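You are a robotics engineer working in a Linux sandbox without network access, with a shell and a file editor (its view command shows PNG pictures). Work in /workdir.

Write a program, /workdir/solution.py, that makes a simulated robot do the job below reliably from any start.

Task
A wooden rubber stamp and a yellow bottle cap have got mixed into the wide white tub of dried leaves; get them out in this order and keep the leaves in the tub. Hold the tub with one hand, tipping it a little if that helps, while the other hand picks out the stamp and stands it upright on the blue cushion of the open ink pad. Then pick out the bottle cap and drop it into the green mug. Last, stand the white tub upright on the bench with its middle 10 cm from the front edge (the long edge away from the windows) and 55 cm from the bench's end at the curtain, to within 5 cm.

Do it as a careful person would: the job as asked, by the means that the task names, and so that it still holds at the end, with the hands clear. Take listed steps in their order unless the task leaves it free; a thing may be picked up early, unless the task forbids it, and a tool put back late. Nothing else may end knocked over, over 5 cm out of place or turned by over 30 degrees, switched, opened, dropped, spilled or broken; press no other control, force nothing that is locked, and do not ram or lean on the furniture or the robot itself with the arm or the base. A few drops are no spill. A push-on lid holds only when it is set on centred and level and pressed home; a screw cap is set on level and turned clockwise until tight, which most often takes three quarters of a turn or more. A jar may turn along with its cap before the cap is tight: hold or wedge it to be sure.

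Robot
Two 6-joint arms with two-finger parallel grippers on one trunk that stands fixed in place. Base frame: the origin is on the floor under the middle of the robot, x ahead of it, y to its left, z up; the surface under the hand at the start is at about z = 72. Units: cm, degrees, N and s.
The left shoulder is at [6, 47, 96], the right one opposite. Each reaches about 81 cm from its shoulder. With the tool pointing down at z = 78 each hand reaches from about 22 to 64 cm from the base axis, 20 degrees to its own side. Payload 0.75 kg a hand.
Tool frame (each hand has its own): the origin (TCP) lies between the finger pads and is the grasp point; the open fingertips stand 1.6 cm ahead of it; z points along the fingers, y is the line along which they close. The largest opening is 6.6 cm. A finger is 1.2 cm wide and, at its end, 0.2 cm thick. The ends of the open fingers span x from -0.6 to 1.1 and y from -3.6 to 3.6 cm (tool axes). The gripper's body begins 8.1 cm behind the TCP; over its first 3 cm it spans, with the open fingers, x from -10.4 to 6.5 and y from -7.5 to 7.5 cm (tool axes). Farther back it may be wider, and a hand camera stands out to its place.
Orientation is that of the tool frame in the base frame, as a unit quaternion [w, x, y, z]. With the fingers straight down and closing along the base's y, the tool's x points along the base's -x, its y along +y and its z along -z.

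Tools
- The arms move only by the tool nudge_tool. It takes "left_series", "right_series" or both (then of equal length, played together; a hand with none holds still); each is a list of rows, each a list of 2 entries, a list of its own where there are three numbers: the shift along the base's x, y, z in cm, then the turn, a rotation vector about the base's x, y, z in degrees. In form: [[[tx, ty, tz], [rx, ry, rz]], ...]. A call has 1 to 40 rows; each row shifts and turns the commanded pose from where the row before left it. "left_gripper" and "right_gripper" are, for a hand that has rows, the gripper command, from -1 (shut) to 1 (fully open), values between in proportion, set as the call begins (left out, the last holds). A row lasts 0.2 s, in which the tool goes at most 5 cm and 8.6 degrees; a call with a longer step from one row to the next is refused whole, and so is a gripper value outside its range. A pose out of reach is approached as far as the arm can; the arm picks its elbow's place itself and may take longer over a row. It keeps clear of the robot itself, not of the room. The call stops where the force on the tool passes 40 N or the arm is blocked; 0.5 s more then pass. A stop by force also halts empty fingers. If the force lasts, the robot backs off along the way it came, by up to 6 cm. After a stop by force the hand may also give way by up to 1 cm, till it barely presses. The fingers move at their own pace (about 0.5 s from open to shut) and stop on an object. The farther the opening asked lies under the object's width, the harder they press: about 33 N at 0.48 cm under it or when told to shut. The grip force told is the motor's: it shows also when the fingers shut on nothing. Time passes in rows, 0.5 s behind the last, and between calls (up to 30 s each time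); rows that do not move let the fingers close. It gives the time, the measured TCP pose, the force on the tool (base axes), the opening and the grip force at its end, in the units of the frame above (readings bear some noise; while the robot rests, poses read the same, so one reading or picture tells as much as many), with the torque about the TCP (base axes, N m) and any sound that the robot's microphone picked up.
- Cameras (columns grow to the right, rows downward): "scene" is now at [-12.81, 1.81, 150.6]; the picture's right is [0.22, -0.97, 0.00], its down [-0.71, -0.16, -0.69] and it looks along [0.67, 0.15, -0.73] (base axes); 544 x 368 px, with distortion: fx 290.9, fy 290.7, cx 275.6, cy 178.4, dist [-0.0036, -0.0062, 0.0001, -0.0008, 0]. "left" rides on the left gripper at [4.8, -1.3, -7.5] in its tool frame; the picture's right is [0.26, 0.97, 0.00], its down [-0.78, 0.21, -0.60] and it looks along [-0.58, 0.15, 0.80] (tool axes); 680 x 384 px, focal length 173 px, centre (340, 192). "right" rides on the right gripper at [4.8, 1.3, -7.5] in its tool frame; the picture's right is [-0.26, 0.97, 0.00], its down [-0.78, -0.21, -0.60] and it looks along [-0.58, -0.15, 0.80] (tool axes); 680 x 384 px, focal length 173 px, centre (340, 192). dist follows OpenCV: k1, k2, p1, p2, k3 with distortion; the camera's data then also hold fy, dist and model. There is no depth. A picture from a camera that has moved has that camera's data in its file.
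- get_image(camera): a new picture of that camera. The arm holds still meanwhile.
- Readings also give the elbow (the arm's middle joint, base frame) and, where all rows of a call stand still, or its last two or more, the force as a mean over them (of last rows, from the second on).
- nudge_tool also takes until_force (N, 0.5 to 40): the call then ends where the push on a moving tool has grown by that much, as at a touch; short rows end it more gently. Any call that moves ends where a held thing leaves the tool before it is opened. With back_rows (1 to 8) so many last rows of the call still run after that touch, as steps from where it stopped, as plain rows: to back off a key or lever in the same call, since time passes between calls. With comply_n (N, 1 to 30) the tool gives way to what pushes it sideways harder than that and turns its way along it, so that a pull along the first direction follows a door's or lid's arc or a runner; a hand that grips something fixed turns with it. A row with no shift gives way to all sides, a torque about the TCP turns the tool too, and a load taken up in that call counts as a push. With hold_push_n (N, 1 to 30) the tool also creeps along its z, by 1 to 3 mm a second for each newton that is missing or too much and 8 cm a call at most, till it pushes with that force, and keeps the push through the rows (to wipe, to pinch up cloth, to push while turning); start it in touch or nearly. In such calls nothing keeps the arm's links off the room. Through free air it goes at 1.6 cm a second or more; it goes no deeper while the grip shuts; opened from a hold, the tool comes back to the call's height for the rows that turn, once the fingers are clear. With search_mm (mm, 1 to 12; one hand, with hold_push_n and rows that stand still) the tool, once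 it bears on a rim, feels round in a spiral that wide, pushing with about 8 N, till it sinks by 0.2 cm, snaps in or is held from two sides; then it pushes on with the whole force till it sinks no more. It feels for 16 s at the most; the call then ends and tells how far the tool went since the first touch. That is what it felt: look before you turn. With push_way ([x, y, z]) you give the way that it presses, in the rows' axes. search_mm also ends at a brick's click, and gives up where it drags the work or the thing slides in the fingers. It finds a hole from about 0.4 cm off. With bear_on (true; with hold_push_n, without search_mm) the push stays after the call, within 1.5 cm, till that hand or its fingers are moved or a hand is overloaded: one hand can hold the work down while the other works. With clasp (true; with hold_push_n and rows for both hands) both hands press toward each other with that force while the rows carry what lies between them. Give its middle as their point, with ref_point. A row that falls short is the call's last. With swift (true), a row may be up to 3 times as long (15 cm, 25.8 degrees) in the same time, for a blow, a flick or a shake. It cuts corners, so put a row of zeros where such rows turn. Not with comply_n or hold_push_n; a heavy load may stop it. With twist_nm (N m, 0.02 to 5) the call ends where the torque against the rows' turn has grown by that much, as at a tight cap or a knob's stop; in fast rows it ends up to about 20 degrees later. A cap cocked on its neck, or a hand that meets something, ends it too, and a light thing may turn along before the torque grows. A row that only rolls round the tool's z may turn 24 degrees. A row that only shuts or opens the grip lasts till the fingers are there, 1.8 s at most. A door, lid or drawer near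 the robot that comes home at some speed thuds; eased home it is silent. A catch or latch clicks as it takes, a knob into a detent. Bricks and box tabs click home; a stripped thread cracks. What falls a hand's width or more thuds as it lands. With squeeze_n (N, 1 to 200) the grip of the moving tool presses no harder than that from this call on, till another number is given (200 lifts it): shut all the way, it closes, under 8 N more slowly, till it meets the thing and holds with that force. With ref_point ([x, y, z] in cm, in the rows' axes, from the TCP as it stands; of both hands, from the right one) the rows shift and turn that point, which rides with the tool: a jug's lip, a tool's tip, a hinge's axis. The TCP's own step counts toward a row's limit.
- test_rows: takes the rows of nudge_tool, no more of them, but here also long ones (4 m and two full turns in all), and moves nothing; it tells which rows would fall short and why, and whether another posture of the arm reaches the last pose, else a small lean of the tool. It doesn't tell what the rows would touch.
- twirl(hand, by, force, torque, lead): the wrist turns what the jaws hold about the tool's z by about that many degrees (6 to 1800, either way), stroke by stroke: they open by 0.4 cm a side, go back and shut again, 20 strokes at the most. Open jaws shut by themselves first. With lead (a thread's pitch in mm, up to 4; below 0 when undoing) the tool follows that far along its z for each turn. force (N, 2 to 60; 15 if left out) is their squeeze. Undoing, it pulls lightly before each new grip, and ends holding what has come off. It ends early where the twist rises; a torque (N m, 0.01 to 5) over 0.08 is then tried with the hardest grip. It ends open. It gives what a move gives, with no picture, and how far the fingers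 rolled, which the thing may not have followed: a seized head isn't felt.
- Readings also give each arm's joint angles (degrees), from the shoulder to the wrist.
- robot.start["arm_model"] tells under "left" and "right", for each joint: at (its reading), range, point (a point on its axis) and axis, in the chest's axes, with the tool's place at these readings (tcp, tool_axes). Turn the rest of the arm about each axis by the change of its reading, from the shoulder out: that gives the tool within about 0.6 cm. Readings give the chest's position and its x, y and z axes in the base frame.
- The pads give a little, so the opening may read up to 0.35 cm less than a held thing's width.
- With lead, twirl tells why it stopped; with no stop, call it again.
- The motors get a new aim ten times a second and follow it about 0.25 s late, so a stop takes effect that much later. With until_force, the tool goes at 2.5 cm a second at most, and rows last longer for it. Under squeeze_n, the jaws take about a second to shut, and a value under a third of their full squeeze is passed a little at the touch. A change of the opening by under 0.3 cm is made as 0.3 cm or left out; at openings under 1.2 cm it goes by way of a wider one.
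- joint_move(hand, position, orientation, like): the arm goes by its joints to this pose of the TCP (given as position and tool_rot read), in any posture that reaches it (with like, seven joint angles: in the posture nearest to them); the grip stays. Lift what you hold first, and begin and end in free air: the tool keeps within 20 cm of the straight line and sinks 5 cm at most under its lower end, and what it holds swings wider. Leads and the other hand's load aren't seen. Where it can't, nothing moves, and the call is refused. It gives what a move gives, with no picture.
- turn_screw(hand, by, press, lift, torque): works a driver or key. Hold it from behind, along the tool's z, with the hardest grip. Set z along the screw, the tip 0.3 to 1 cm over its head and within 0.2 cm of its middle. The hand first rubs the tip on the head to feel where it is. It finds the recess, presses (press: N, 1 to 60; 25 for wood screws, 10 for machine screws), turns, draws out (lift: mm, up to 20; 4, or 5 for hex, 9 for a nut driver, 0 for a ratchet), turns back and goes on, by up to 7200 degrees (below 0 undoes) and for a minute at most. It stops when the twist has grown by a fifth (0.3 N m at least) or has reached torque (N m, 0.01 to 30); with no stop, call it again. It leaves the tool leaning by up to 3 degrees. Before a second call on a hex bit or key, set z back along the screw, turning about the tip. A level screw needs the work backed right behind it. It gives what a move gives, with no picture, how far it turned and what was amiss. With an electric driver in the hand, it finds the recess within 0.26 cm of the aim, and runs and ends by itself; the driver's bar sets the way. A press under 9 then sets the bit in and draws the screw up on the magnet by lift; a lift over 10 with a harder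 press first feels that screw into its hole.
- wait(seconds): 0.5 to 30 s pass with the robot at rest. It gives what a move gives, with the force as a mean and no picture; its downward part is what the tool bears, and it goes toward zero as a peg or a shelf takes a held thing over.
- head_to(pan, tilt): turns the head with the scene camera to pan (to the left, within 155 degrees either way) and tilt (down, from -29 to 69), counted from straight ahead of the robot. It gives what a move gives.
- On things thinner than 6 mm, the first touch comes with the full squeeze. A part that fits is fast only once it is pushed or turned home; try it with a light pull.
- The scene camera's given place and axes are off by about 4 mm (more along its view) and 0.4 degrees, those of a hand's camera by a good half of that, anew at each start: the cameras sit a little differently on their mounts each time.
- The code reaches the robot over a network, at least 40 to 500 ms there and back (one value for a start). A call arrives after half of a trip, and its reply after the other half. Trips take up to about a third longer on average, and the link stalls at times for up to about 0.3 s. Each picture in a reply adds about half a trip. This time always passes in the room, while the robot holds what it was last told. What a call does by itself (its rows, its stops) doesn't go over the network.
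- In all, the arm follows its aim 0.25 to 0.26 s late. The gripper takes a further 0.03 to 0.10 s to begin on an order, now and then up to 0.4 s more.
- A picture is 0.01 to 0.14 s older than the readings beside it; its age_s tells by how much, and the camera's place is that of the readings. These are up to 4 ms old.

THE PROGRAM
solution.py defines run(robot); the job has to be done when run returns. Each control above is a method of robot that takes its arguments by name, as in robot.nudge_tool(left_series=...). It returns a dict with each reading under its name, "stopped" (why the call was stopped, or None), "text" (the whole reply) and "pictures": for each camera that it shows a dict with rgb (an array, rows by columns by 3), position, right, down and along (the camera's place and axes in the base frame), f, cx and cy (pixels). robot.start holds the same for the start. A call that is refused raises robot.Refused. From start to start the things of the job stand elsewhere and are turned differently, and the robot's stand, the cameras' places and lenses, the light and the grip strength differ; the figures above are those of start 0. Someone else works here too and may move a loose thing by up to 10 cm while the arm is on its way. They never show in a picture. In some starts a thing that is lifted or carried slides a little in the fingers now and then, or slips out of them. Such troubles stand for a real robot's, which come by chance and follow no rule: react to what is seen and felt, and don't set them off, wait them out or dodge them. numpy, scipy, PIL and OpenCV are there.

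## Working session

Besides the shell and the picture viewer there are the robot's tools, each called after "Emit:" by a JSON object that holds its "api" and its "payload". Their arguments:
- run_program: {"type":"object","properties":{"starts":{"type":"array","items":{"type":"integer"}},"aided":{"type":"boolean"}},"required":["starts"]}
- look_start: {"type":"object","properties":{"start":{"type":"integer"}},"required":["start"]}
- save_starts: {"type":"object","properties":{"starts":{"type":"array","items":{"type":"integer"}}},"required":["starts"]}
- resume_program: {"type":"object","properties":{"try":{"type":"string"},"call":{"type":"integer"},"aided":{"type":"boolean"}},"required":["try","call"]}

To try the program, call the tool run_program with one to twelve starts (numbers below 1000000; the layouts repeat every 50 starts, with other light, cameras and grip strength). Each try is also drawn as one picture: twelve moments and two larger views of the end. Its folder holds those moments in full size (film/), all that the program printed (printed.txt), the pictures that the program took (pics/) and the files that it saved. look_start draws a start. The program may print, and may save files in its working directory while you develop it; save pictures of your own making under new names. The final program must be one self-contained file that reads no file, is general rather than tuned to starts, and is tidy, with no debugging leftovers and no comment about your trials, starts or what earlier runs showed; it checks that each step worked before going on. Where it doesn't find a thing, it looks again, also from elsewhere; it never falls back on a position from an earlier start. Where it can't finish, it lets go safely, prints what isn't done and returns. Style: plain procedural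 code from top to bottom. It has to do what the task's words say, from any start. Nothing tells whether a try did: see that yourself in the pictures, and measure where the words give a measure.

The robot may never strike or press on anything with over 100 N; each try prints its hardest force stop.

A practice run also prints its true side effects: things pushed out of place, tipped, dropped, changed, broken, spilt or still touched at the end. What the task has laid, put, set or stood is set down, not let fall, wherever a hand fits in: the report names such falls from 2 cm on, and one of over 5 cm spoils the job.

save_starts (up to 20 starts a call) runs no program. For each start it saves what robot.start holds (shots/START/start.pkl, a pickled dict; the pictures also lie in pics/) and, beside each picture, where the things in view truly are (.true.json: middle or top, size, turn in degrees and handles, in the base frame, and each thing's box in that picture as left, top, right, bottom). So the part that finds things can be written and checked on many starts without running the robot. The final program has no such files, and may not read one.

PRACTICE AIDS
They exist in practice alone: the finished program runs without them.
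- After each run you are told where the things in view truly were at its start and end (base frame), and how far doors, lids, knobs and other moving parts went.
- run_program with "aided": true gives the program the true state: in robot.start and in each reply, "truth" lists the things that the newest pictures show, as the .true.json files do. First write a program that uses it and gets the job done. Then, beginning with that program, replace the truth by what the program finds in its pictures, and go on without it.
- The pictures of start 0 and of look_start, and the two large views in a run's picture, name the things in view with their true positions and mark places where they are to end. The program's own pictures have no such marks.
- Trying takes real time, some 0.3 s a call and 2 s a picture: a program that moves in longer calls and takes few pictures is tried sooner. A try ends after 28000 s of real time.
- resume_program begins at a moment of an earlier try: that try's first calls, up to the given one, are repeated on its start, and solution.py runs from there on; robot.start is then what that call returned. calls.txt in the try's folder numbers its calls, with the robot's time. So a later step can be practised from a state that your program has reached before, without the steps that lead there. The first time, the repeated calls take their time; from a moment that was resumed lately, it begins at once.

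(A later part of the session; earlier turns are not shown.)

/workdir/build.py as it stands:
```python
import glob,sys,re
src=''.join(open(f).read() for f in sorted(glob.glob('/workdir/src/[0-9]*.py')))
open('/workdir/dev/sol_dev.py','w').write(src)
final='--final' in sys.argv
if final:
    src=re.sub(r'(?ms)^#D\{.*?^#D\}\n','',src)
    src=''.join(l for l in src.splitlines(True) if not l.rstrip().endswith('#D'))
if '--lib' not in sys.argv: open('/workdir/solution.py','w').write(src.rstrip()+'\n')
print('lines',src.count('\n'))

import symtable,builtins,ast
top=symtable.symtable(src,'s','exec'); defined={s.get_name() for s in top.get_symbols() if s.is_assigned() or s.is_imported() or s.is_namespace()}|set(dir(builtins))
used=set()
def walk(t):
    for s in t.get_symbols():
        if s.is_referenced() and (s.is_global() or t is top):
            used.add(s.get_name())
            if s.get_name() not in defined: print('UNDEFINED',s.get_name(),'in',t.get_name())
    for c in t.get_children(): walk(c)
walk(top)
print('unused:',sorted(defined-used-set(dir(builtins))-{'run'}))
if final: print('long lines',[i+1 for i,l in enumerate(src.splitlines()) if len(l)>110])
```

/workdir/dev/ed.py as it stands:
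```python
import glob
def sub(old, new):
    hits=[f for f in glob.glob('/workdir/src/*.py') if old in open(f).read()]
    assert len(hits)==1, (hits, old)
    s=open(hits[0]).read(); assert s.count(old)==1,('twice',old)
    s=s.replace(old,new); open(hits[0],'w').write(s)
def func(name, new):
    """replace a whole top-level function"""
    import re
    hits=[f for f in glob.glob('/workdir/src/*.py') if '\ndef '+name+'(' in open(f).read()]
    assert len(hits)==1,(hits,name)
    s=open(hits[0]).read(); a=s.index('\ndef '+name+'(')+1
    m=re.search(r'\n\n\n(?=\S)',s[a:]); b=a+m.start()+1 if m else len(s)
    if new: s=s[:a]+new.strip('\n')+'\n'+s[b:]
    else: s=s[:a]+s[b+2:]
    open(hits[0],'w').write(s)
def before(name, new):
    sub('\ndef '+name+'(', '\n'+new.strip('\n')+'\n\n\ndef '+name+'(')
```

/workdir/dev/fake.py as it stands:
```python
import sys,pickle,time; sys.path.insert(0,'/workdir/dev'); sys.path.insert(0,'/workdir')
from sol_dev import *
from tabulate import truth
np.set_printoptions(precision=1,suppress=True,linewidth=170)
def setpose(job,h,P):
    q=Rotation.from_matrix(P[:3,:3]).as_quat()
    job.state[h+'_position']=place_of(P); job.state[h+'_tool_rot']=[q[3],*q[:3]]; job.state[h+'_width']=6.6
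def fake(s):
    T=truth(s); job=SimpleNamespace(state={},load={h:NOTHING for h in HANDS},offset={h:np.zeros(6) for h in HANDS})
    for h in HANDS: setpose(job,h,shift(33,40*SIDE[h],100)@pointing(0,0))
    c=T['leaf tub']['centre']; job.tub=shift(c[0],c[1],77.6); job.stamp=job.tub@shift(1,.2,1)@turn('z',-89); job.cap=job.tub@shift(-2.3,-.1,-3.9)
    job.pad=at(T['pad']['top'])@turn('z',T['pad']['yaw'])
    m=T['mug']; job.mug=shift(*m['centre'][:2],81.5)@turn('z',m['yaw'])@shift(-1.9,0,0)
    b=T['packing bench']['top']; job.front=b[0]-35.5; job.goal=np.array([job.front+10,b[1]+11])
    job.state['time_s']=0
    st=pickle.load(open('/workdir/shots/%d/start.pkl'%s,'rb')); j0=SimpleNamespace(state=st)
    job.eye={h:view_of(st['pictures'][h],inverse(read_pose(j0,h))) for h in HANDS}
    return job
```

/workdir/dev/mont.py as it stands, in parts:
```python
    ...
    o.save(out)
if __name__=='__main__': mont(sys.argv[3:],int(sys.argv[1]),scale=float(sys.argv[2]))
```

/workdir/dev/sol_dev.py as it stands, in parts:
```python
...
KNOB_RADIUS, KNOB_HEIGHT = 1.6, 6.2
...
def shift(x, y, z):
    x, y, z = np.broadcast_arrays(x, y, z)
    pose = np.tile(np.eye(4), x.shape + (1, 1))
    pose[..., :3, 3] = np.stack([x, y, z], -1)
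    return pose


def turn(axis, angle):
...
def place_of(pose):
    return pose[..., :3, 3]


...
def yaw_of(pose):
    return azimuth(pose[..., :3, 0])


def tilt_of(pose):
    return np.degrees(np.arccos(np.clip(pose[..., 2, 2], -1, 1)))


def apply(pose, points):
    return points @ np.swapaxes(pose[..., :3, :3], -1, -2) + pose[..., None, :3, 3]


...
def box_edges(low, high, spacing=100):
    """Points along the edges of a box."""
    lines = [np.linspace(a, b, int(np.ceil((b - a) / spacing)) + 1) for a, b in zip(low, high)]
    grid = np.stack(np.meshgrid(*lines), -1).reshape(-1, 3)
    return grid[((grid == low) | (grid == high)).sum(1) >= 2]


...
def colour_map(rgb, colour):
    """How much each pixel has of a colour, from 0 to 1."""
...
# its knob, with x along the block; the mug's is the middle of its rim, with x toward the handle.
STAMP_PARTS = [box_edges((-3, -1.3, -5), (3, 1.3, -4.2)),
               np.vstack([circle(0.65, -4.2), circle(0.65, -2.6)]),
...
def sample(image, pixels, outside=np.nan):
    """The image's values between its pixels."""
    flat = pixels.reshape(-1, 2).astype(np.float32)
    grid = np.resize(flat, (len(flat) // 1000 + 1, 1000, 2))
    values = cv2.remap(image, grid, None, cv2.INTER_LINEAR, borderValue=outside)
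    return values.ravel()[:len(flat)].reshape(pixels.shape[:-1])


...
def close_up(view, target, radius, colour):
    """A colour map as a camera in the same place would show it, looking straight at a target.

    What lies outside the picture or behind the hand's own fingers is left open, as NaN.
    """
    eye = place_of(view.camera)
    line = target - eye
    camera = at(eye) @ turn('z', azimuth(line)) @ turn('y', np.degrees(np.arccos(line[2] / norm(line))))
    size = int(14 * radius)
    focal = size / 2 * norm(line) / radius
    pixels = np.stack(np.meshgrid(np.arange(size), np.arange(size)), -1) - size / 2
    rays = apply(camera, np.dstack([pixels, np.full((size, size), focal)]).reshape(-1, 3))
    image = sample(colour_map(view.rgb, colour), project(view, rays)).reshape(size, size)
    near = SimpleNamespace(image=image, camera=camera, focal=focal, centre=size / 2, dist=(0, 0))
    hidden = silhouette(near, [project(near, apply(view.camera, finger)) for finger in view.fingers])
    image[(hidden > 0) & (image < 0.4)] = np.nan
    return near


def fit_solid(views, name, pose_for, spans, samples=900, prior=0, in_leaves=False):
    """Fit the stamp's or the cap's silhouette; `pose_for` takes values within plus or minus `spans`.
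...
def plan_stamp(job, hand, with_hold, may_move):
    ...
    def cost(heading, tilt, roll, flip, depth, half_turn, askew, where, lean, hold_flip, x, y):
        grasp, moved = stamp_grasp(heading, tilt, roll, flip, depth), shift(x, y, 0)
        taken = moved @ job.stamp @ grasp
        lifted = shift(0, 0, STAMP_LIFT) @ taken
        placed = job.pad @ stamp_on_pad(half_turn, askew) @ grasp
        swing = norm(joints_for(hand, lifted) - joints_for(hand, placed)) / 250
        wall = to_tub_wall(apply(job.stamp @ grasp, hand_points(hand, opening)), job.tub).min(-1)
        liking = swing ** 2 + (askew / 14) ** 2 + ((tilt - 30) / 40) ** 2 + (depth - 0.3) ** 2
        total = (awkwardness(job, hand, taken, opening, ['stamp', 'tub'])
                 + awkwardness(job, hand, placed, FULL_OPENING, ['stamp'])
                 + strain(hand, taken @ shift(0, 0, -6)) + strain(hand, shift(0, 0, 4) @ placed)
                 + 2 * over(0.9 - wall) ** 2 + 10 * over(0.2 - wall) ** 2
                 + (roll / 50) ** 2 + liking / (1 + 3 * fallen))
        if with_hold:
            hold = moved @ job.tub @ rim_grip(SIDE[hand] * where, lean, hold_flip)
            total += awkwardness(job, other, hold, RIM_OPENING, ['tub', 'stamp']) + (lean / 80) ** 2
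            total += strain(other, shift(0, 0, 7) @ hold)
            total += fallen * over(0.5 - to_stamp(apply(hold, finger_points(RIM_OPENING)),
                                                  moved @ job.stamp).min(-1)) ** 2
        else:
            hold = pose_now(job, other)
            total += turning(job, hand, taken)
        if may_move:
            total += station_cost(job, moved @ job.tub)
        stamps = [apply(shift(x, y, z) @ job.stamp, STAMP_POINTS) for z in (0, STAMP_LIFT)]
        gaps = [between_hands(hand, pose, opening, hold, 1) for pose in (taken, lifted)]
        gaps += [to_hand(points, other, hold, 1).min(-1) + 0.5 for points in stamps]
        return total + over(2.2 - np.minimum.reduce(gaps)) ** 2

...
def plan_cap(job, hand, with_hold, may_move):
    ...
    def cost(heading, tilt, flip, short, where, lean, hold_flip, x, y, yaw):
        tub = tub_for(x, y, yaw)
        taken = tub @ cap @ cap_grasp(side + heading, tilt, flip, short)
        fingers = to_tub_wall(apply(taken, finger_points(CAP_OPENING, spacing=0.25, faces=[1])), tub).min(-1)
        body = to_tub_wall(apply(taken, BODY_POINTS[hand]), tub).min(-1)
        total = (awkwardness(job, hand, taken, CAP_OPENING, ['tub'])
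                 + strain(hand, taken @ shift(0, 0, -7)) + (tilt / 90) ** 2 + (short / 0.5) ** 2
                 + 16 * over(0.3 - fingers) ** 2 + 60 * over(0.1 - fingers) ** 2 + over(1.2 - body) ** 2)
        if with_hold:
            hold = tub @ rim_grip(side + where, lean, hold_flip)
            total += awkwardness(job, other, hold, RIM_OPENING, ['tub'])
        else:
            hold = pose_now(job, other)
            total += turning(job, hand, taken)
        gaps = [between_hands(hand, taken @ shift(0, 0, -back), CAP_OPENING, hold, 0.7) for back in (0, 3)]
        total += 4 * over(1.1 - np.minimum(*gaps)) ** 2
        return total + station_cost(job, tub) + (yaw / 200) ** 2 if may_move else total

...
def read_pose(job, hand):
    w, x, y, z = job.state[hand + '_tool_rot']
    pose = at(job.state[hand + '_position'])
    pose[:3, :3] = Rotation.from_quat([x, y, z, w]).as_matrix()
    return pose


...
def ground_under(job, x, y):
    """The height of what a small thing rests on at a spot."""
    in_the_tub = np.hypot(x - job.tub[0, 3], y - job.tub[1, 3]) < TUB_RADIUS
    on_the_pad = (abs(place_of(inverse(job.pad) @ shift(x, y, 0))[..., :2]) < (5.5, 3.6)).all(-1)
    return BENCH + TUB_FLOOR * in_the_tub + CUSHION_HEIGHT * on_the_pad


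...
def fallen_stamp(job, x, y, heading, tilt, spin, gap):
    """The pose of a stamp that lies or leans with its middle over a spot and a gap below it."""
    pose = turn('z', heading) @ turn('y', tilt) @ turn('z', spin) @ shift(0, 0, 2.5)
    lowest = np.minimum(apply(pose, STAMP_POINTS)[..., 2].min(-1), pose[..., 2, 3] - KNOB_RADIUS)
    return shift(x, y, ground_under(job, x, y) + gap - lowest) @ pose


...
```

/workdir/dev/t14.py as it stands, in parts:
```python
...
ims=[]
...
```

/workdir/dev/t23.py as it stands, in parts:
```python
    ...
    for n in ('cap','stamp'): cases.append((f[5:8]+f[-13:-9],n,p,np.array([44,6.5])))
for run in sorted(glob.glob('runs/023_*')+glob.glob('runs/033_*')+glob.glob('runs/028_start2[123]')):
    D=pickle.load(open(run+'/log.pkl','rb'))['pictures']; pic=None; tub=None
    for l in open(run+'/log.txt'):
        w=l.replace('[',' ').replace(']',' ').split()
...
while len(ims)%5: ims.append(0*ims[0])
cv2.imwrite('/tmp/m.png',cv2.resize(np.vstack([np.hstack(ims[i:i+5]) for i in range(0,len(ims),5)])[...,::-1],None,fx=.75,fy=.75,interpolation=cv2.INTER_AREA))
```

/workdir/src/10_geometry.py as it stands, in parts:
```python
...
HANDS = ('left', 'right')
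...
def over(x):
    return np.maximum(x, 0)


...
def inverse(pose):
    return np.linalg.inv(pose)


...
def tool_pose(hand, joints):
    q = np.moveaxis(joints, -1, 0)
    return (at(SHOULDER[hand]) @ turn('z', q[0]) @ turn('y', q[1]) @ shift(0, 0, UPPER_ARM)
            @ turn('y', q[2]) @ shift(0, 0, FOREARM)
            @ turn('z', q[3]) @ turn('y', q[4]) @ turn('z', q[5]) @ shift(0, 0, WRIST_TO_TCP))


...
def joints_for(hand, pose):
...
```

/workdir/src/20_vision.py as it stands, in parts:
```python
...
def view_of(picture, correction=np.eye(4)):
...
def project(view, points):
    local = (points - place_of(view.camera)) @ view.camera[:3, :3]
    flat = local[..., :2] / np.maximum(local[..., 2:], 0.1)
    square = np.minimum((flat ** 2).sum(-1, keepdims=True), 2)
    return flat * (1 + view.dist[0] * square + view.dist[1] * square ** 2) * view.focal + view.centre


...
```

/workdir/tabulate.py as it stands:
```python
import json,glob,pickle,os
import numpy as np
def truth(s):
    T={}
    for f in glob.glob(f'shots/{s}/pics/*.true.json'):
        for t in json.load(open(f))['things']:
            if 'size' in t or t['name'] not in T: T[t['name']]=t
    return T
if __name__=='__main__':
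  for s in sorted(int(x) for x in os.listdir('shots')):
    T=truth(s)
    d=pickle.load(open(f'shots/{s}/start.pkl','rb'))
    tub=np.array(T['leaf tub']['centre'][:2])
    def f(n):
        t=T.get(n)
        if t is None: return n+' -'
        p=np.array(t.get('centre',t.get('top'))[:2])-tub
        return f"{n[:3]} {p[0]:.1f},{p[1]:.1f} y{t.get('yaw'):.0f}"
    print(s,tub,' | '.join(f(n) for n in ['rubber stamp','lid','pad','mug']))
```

```bash
cd /workdir && python - <<'EOF'
import sys; sys.path.insert(0,'/workdir/dev')
from ed import *
sub("total += 4 * over(1.1 - np.minimum(*gaps)) ** 2","total += 3 * over(1.4 - np.minimum(*gaps)) ** 2")
EOF
python build.py --lib; cat > dev/t25.py <<'EOF'
import sys,glob,json,re; sys.path.insert(0,'/workdir/dev')
from fake import *
def cases_outside(runs):
    out=[]
    for run in sorted(sum([glob.glob('runs/'+r) for r in runs],[])):
        D=pickle.load(open(run+'/log.pkl','rb'))['pictures']; pic=None; offs={h:np.zeros(6) for h in HANDS}; pad=None
        for l in open(run+'/log.txt'):
            w=l.replace('[',' ').replace(']',' ').split()
            if len(w)<3: continue
            if w[1]=='learn': offs[w[2]]=np.array([float(v) for v in w[-6:]])
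            if w[1]=='see': pic=int(w[5]); hand=w[2]; what=w[3]
            if pic and w[1:3]==['stamp','up']:
                s=int(run.split('start')[1]); p=D[pic]; st=pickle.load(open('/workdir/shots/%d/start.pkl'%s,'rb'))
                eye=view_of(st['pictures'][hand],inverse(read_pose(SimpleNamespace(state=st),hand))).camera
                P=view_of(p).camera@inverse(eye); Q=tool_pose(hand,joints_for(hand,P)+offs[hand])
                spot=np.array([float(v) for v in w[3:6]])
                if spot[2]<78.4 or spot[2]>79: out.append((s,run[5:8]+'_%d_%d'%(s,pic),view_of(p,Q@inverse(P)),spot,l))
                pic=None
    return out
def crop(v,spot,half=55,k=3):
    u=project(v,spot); return u,cv2.resize(cv2.getRectSubPix(v.rgb,(2*half,2*half),(float(u[0]),float(u[1]))),None,fx=k,fy=k,interpolation=cv2.INTER_CUBIC)
def sheet(ims,n=6,f=.8):
    while len(ims)%n: ims.append(0*ims[0])
    cv2.imwrite('/tmp/m.png',cv2.resize(np.vstack([np.hstack(ims[i:i+n]) for i in range(0,len(ims),n)])[...,::-1],None,fx=f,fy=f,interpolation=cv2.INTER_AREA))
if __name__=='__main__':
    C=cases_outside(['028_*']); ims=[]
    print(len(C),[c[1] for c in C])
    for s,label,v,spot,l in C[::2][:24]:
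        u,im=crop(v,spot-(0,0,3)); cv2.putText(im,label,(4,24),0,.8,(255,255,0),2); ims.append(im)
    sheet(ims)
EOF
python dev/t25.py
```

```text
lines 1601
unused: []
38 ['028_21_34', '028_21_36', '028_21_39', '028_21_41', '028_21_43', '028_21_45', '028_21_47', '028_21_52', '028_21_57', '028_21_58', '028_21_76', '028_21_78', '028_22_27', '028_22_35', '028_22_66', '028_23_37', '028_23_90', '028_24_15', '028_25_26', '028_25_27', '028_25_32', '028_25_33', '028_25_38', '028_25_39', '028_25_44', '028_25_45', '028_25_50', '028_25_51', '028_25_56', '028_25_57', '028_25_62', '028_25_63', '028_25_68', '028_25_69', '028_25_74', '028_25_75', '028_25_80', '028_25_81']
```

View /tmp/m.png

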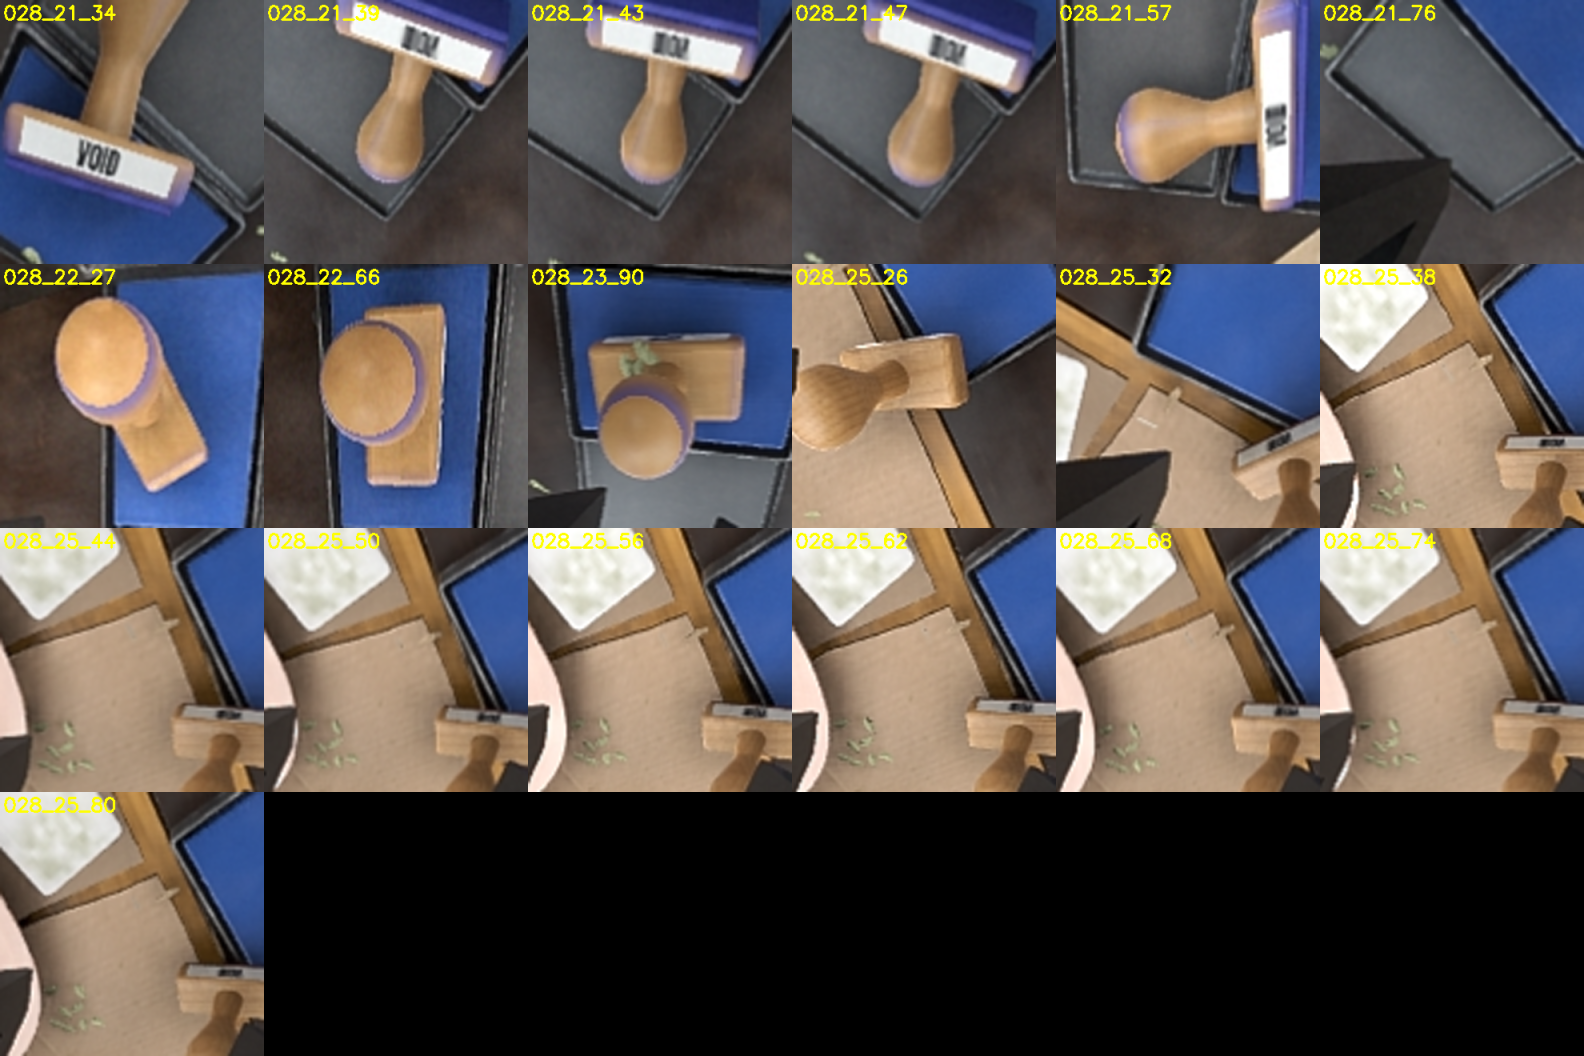

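```bash
cd /workdir && cp dev/sol_dev.py dev/sol_old.py && python - <<'EOF'
import sys; sys.path.insert(0,'/workdir/dev')
from ed import *
sub("box_edges((-3, -1.3, -5), (3, 1.3, -4.2))","box_edges((-3, -1.3, -5.6), (3, 1.3, -4.2))")
sub('''    What lies outside the picture or behind the hand's own fingers is left open, as NaN.
''','''    What lies outside the picture or behind the hand's own fingers is left open, as NaN, and so is
    white among wood, which may be the stamp's label.
''')
sub('''    image = sample(colour_map(view.rgb, colour), project(view, rays)).reshape(size, size)
''','''    image, white = (sample(colour_map(view.rgb, c), project(view, rays)).reshape(size, size)
                    for c in (colour, 'white'))
''')
sub("    image[(hidden > 0) & (image < 0.4)] = np.nan\n","    image[((hidden > 0) | (white > 0.55) & (colour == 'wood')) & (image < 0.4)] = np.nan\n")
sub("                 + (roll / 50) ** 2 + liking","                 + (roll / 50) ** 2 + 1.5 * np.round(flip) + liking")
EOF
python build.py --lib; cat > dev/t26.py <<'EOF'
import sys; sys.path.insert(0,'/workdir/dev')
from t25 import *
import sol_old, sol_dev
C=[c for c in cases_outside(['028_start2[123]','033_*','023_start1[012]'])]+cases_outside(['028_start25'])[:1]; ims=[]
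for s,label,v,spot,l in C:
    job=fake(s); job.tub=shift(0,0,0); out=[]
    u,im=crop(v,spot-(0,0,3),60,3)
    for M,c in ((sol_old,(255,0,0)),(sol_dev,(0,255,255))):
        up=M.fit_solid([v],'stamp',lambda x,y,yaw: shift(spot[0]+x,spot[1]+y,ground_under(job,spot[0]+x,spot[1]+y)+KNOB_HEIGHT)@turn('z',yaw),(3.5,3.5,90),1500)
        o=M.fit_solid([v],'stamp',lambda x,y,h,t,sp,g: fallen_stamp(job,spot[0]+x,spot[1]+y,h,t+55,sp,g+.3),(3.5,3.5,180,45,90,.3),6000)
        out.append('%s %.0f %.2f r %.2f t %.0f %.2f'%(place_of(up.pose)[:2],yaw_of(up.pose),up.share,up.score/o.score,tilt_of(o.pose),o.share))
        fit=up if up.score>.8*o.score else o
        for part in M.STAMP_PARTS: cv2.polylines(im,[cv2.convexHull(np.int32((project(v,apply(fit.pose,part))-u+60)*3))],True,c,1,cv2.LINE_AA)
    print(label,' | '.join(out)); cv2.putText(im,label,(4,24),0,.8,(255,255,0),2); ims.append(im)
sheet(ims[:18],6,.75)
EOF
python dev/t26.py; cat dev/t14.py
```

```text
lines 1603
unused: []
023_10_21 [23.6 11.5] -65 0.84 r 0.97 t 40 0.79 | [23.5 11.4] -65 0.83 r 0.95 t 50 0.80
023_10_57 [23.5 11.5] -62 0.85 r 1.19 t 21 0.80 | [23.5 11.4] -61 0.86 r 1.19 t 20 0.81
023_11_14 [40.3 38.4] 80 0.82 r 1.14 t 100 0.85 | [40.3 38.4] 79 0.84 r 1.21 t 100 0.80
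023_11_44 [40.6 38.3] 83 0.81 r 1.17 t 10 0.77 | [40.7 38.4] 82 0.82 r 1.16 t 10 0.75
023_12_14 [34.8 22.4] 39 0.84 r 1.16 t 98 0.86 | [34.8 22.4] 39 0.85 r 1.15 t 97 0.83
023_12_49 [34.3 22. ] 36 0.83 r 1.15 t 10 0.81 | [34.4 22. ] 36 0.83 r 1.15 t 10 0.82
028_21_34 [36.6 33.7] 61 0.58 r 0.70 t 100 0.84 | [35.9 32.7] 53 0.59 r 0.75 t 100 0.73
028_21_36 [36.5 34.1] 60 0.61 r 0.85 t 100 0.72 | [36.4 33.7] 62 0.63 r 0.83 t 100 0.74
028_21_39 [36.7 34.3] 52 0.56 r 0.97 t 10 0.58 | [36.5 33.8] 53 0.64 r 1.05 t 10 0.63
028_21_41 [36.4 33.8] 43 0.54 r 0.95 t 10 0.56 | [36.  33.6] 36 0.61 r 1.01 t 10 0.62
028_21_43 [36.2 33.9] 51 0.53 r 0.92 t 10 0.55 | [35.9 33.5] 35 0.61 r 1.00 t 10 0.62
028_21_45 [36.1 33.8] 58 0.53 r 0.92 t 11 0.55 | [35.8 33.5] 36 0.61 r 1.01 t 10 0.61
028_21_47 [36.1 33.9] 51 0.52 r 0.92 t 10 0.54 | [35.8 33.5] 36 0.59 r 1.00 t 10 0.60
028_21_52 [36.8 33.8] 61 0.58 r 0.94 t 10 0.63 | [36.5 33.2] 67 0.62 r 0.94 t 11 0.67
028_21_57 [36.5 33.6] 60 0.55 r 0.73 t 100 0.72 | [36.5 32.7] 76 0.58 r 0.70 t 98 0.79
028_21_58 [36.2 33.3] 57 0.65 r 0.77 t 100 0.74 | [36.2 33. ] 58 0.70 r 0.86 t 100 0.75
028_21_76 [43.3 34.5] 57 0.00 r 1.45 t 100 0.00 | [43.3 34.5] 57 0.00 r 1.38 t 46 0.00
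028_21_78 [30.8 20.3] -84 0.67 r 0.91 t 66 0.57 | [30.8 20.2] -84 0.66 r 0.80 t 67 0.58
028_22_27 [24.3 20.5] 18 0.85 r 0.92 t 38 0.76 | [24.3 20.5] 19 0.90 r 0.87 t 46 0.77
028_22_35 [23.8 21.6] -12 0.86 r 0.83 t 29 0.87 | [23.7 21.5] -13 0.92 r 0.84 t 27 0.90
028_22_66 [24.5 21.6] -16 0.85 r 1.22 t 19 0.79 | [24.6 21.6] -16 0.87 r 1.22 t 19 0.80
028_23_37 [42.8 22.2] 78 0.84 r 1.18 t 100 0.86 | [42.8 22.1] 77 0.87 r 1.22 t 10 0.79
028_23_90 [43.3 22.3] 80 0.80 r 1.13 t 26 0.75 | [43.4 22.3] 80 0.80 r 1.14 t 26 0.74
033_26_22 [46.1 14.2] -12 0.86 r 0.99 t 100 0.87 | [46.2 14.2] -11 0.86 r 1.00 t 100 0.86
033_26_43 [45.7 14.4] -11 0.87 r 1.04 t 100 0.85 | [45.7 14.3] -11 0.86 r 1.07 t 10 0.84
033_27_15 [30.4 21.8] 73 0.86 r 1.13 t 97 0.87 | [30.4 21.7] 72 0.86 r 1.11 t 97 0.86
033_27_50 [29.8 21.6] 71 0.84 r 1.18 t 10 0.78 | [29.7 21.6] 70 0.84 r 1.18 t 10 0.79
033_28_15 [41.6 19.8] 87 0.86 r 1.09 t 10 0.79 | [41.6 19.7] 87 0.88 r 1.09 t 96 0.85
033_28_50 [40.8 19.9] 85 0.87 r 1.10 t 10 0.85 | [40.8 19.8] 85 0.88 r 1.11 t 10 0.85
033_29_15 [30.2 20.9] -38 0.84 r 1.17 t 21 0.80 | [30.2 21. ] -39 0.84 r 1.18 t 21 0.80
033_29_43 [29.6 21.3] -34 0.84 r 1.18 t 10 0.80 | [29.6 21.3] -34 0.83 r 1.18 t 10 0.79
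033_30_17 [49.3 33. ] -29 0.81 r 1.02 t 100 0.84 | [49.3 32.9] -27 0.81 r 1.09 t 10 0.78
033_30_45 [49.5 32.6] -24 0.83 r 0.91 t 11 0.79 | [49.6 32.5] -25 0.83 r 0.91 t 13 0.80
033_31_22 [49.7 16. ] -34 0.84 r 1.02 t 100 0.86 | [49.8 16. ] -36 0.86 r 1.05 t 100 0.83
033_31_50 [49.9 16.2] -33 0.83 r 0.99 t 100 0.86 | [50.1 16.2] -33 0.84 r 1.08 t 10 0.80
028_25_26 [58.1 44.1] -70 1.00 r 0.77 t 49 0.99 | [58.  44.1] -70 1.00 r 0.74 t 53 0.99
import sys,re,pickle,time,glob; sys.path.insert(0,'/workdir/dev')
import numpy as np, cv2
import sol_dev as S
from sol_dev import *
from fake import fake
ims=[]
for run in sorted(glob.glob('/workdir/runs/02[23]_*'))[-12:]:
    s=int(run.split('start')[1]); L=open(run+'/log.txt').read().split('\n')
    d=pickle.load(open(run+'/log.pkl','rb'))
    k=[i for i,l in enumerate(L) if 'in hand' in l]
    if not k: continue
    k=k[0]
    best=[float(v) for v in re.search(r'\[(.*)\]',[l for l in L[:k] if 'replan stamp' in l][-1]).group(1).split()]
    pic=int(re.search(r'pic (\d+)',[l for l in L[:k] if ' pic ' in l][-1]).group(1))
    width=float(L[k].split()[-1])
    job=fake(s); hand='left'
    job.state=dict(job.state); job.state['left_width']=width
    tool=pose_now(job,hand)
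    def take_view(job,cam):
        v=view_of(d['pictures'][pic]); v.camera=tool@job.eye[hand].camera
        v.fingers=[apply(inverse(v.camera)@tool,finger_points(width,[side])) for side in (-1,1)]
        return v
    S.take_view=take_view; job.pictures=[0]; job.drawn=[]
    t=time.time(); g=grasp_in_hand(job,hand,stamp_grasp(*best[:5]))
    print(s,'%.1fs'%(time.time()-t),S.LINES[-1]); ims.append(job.drawn[-1][1][:300,170:510])
while len(ims)%4: ims.append(ims[0]*0)
cv2.imwrite('/tmp/m.png',np.vstack([np.hstack(ims[i:i+4]) for i in range(0,len(ims),4)])[...,::-1])
```

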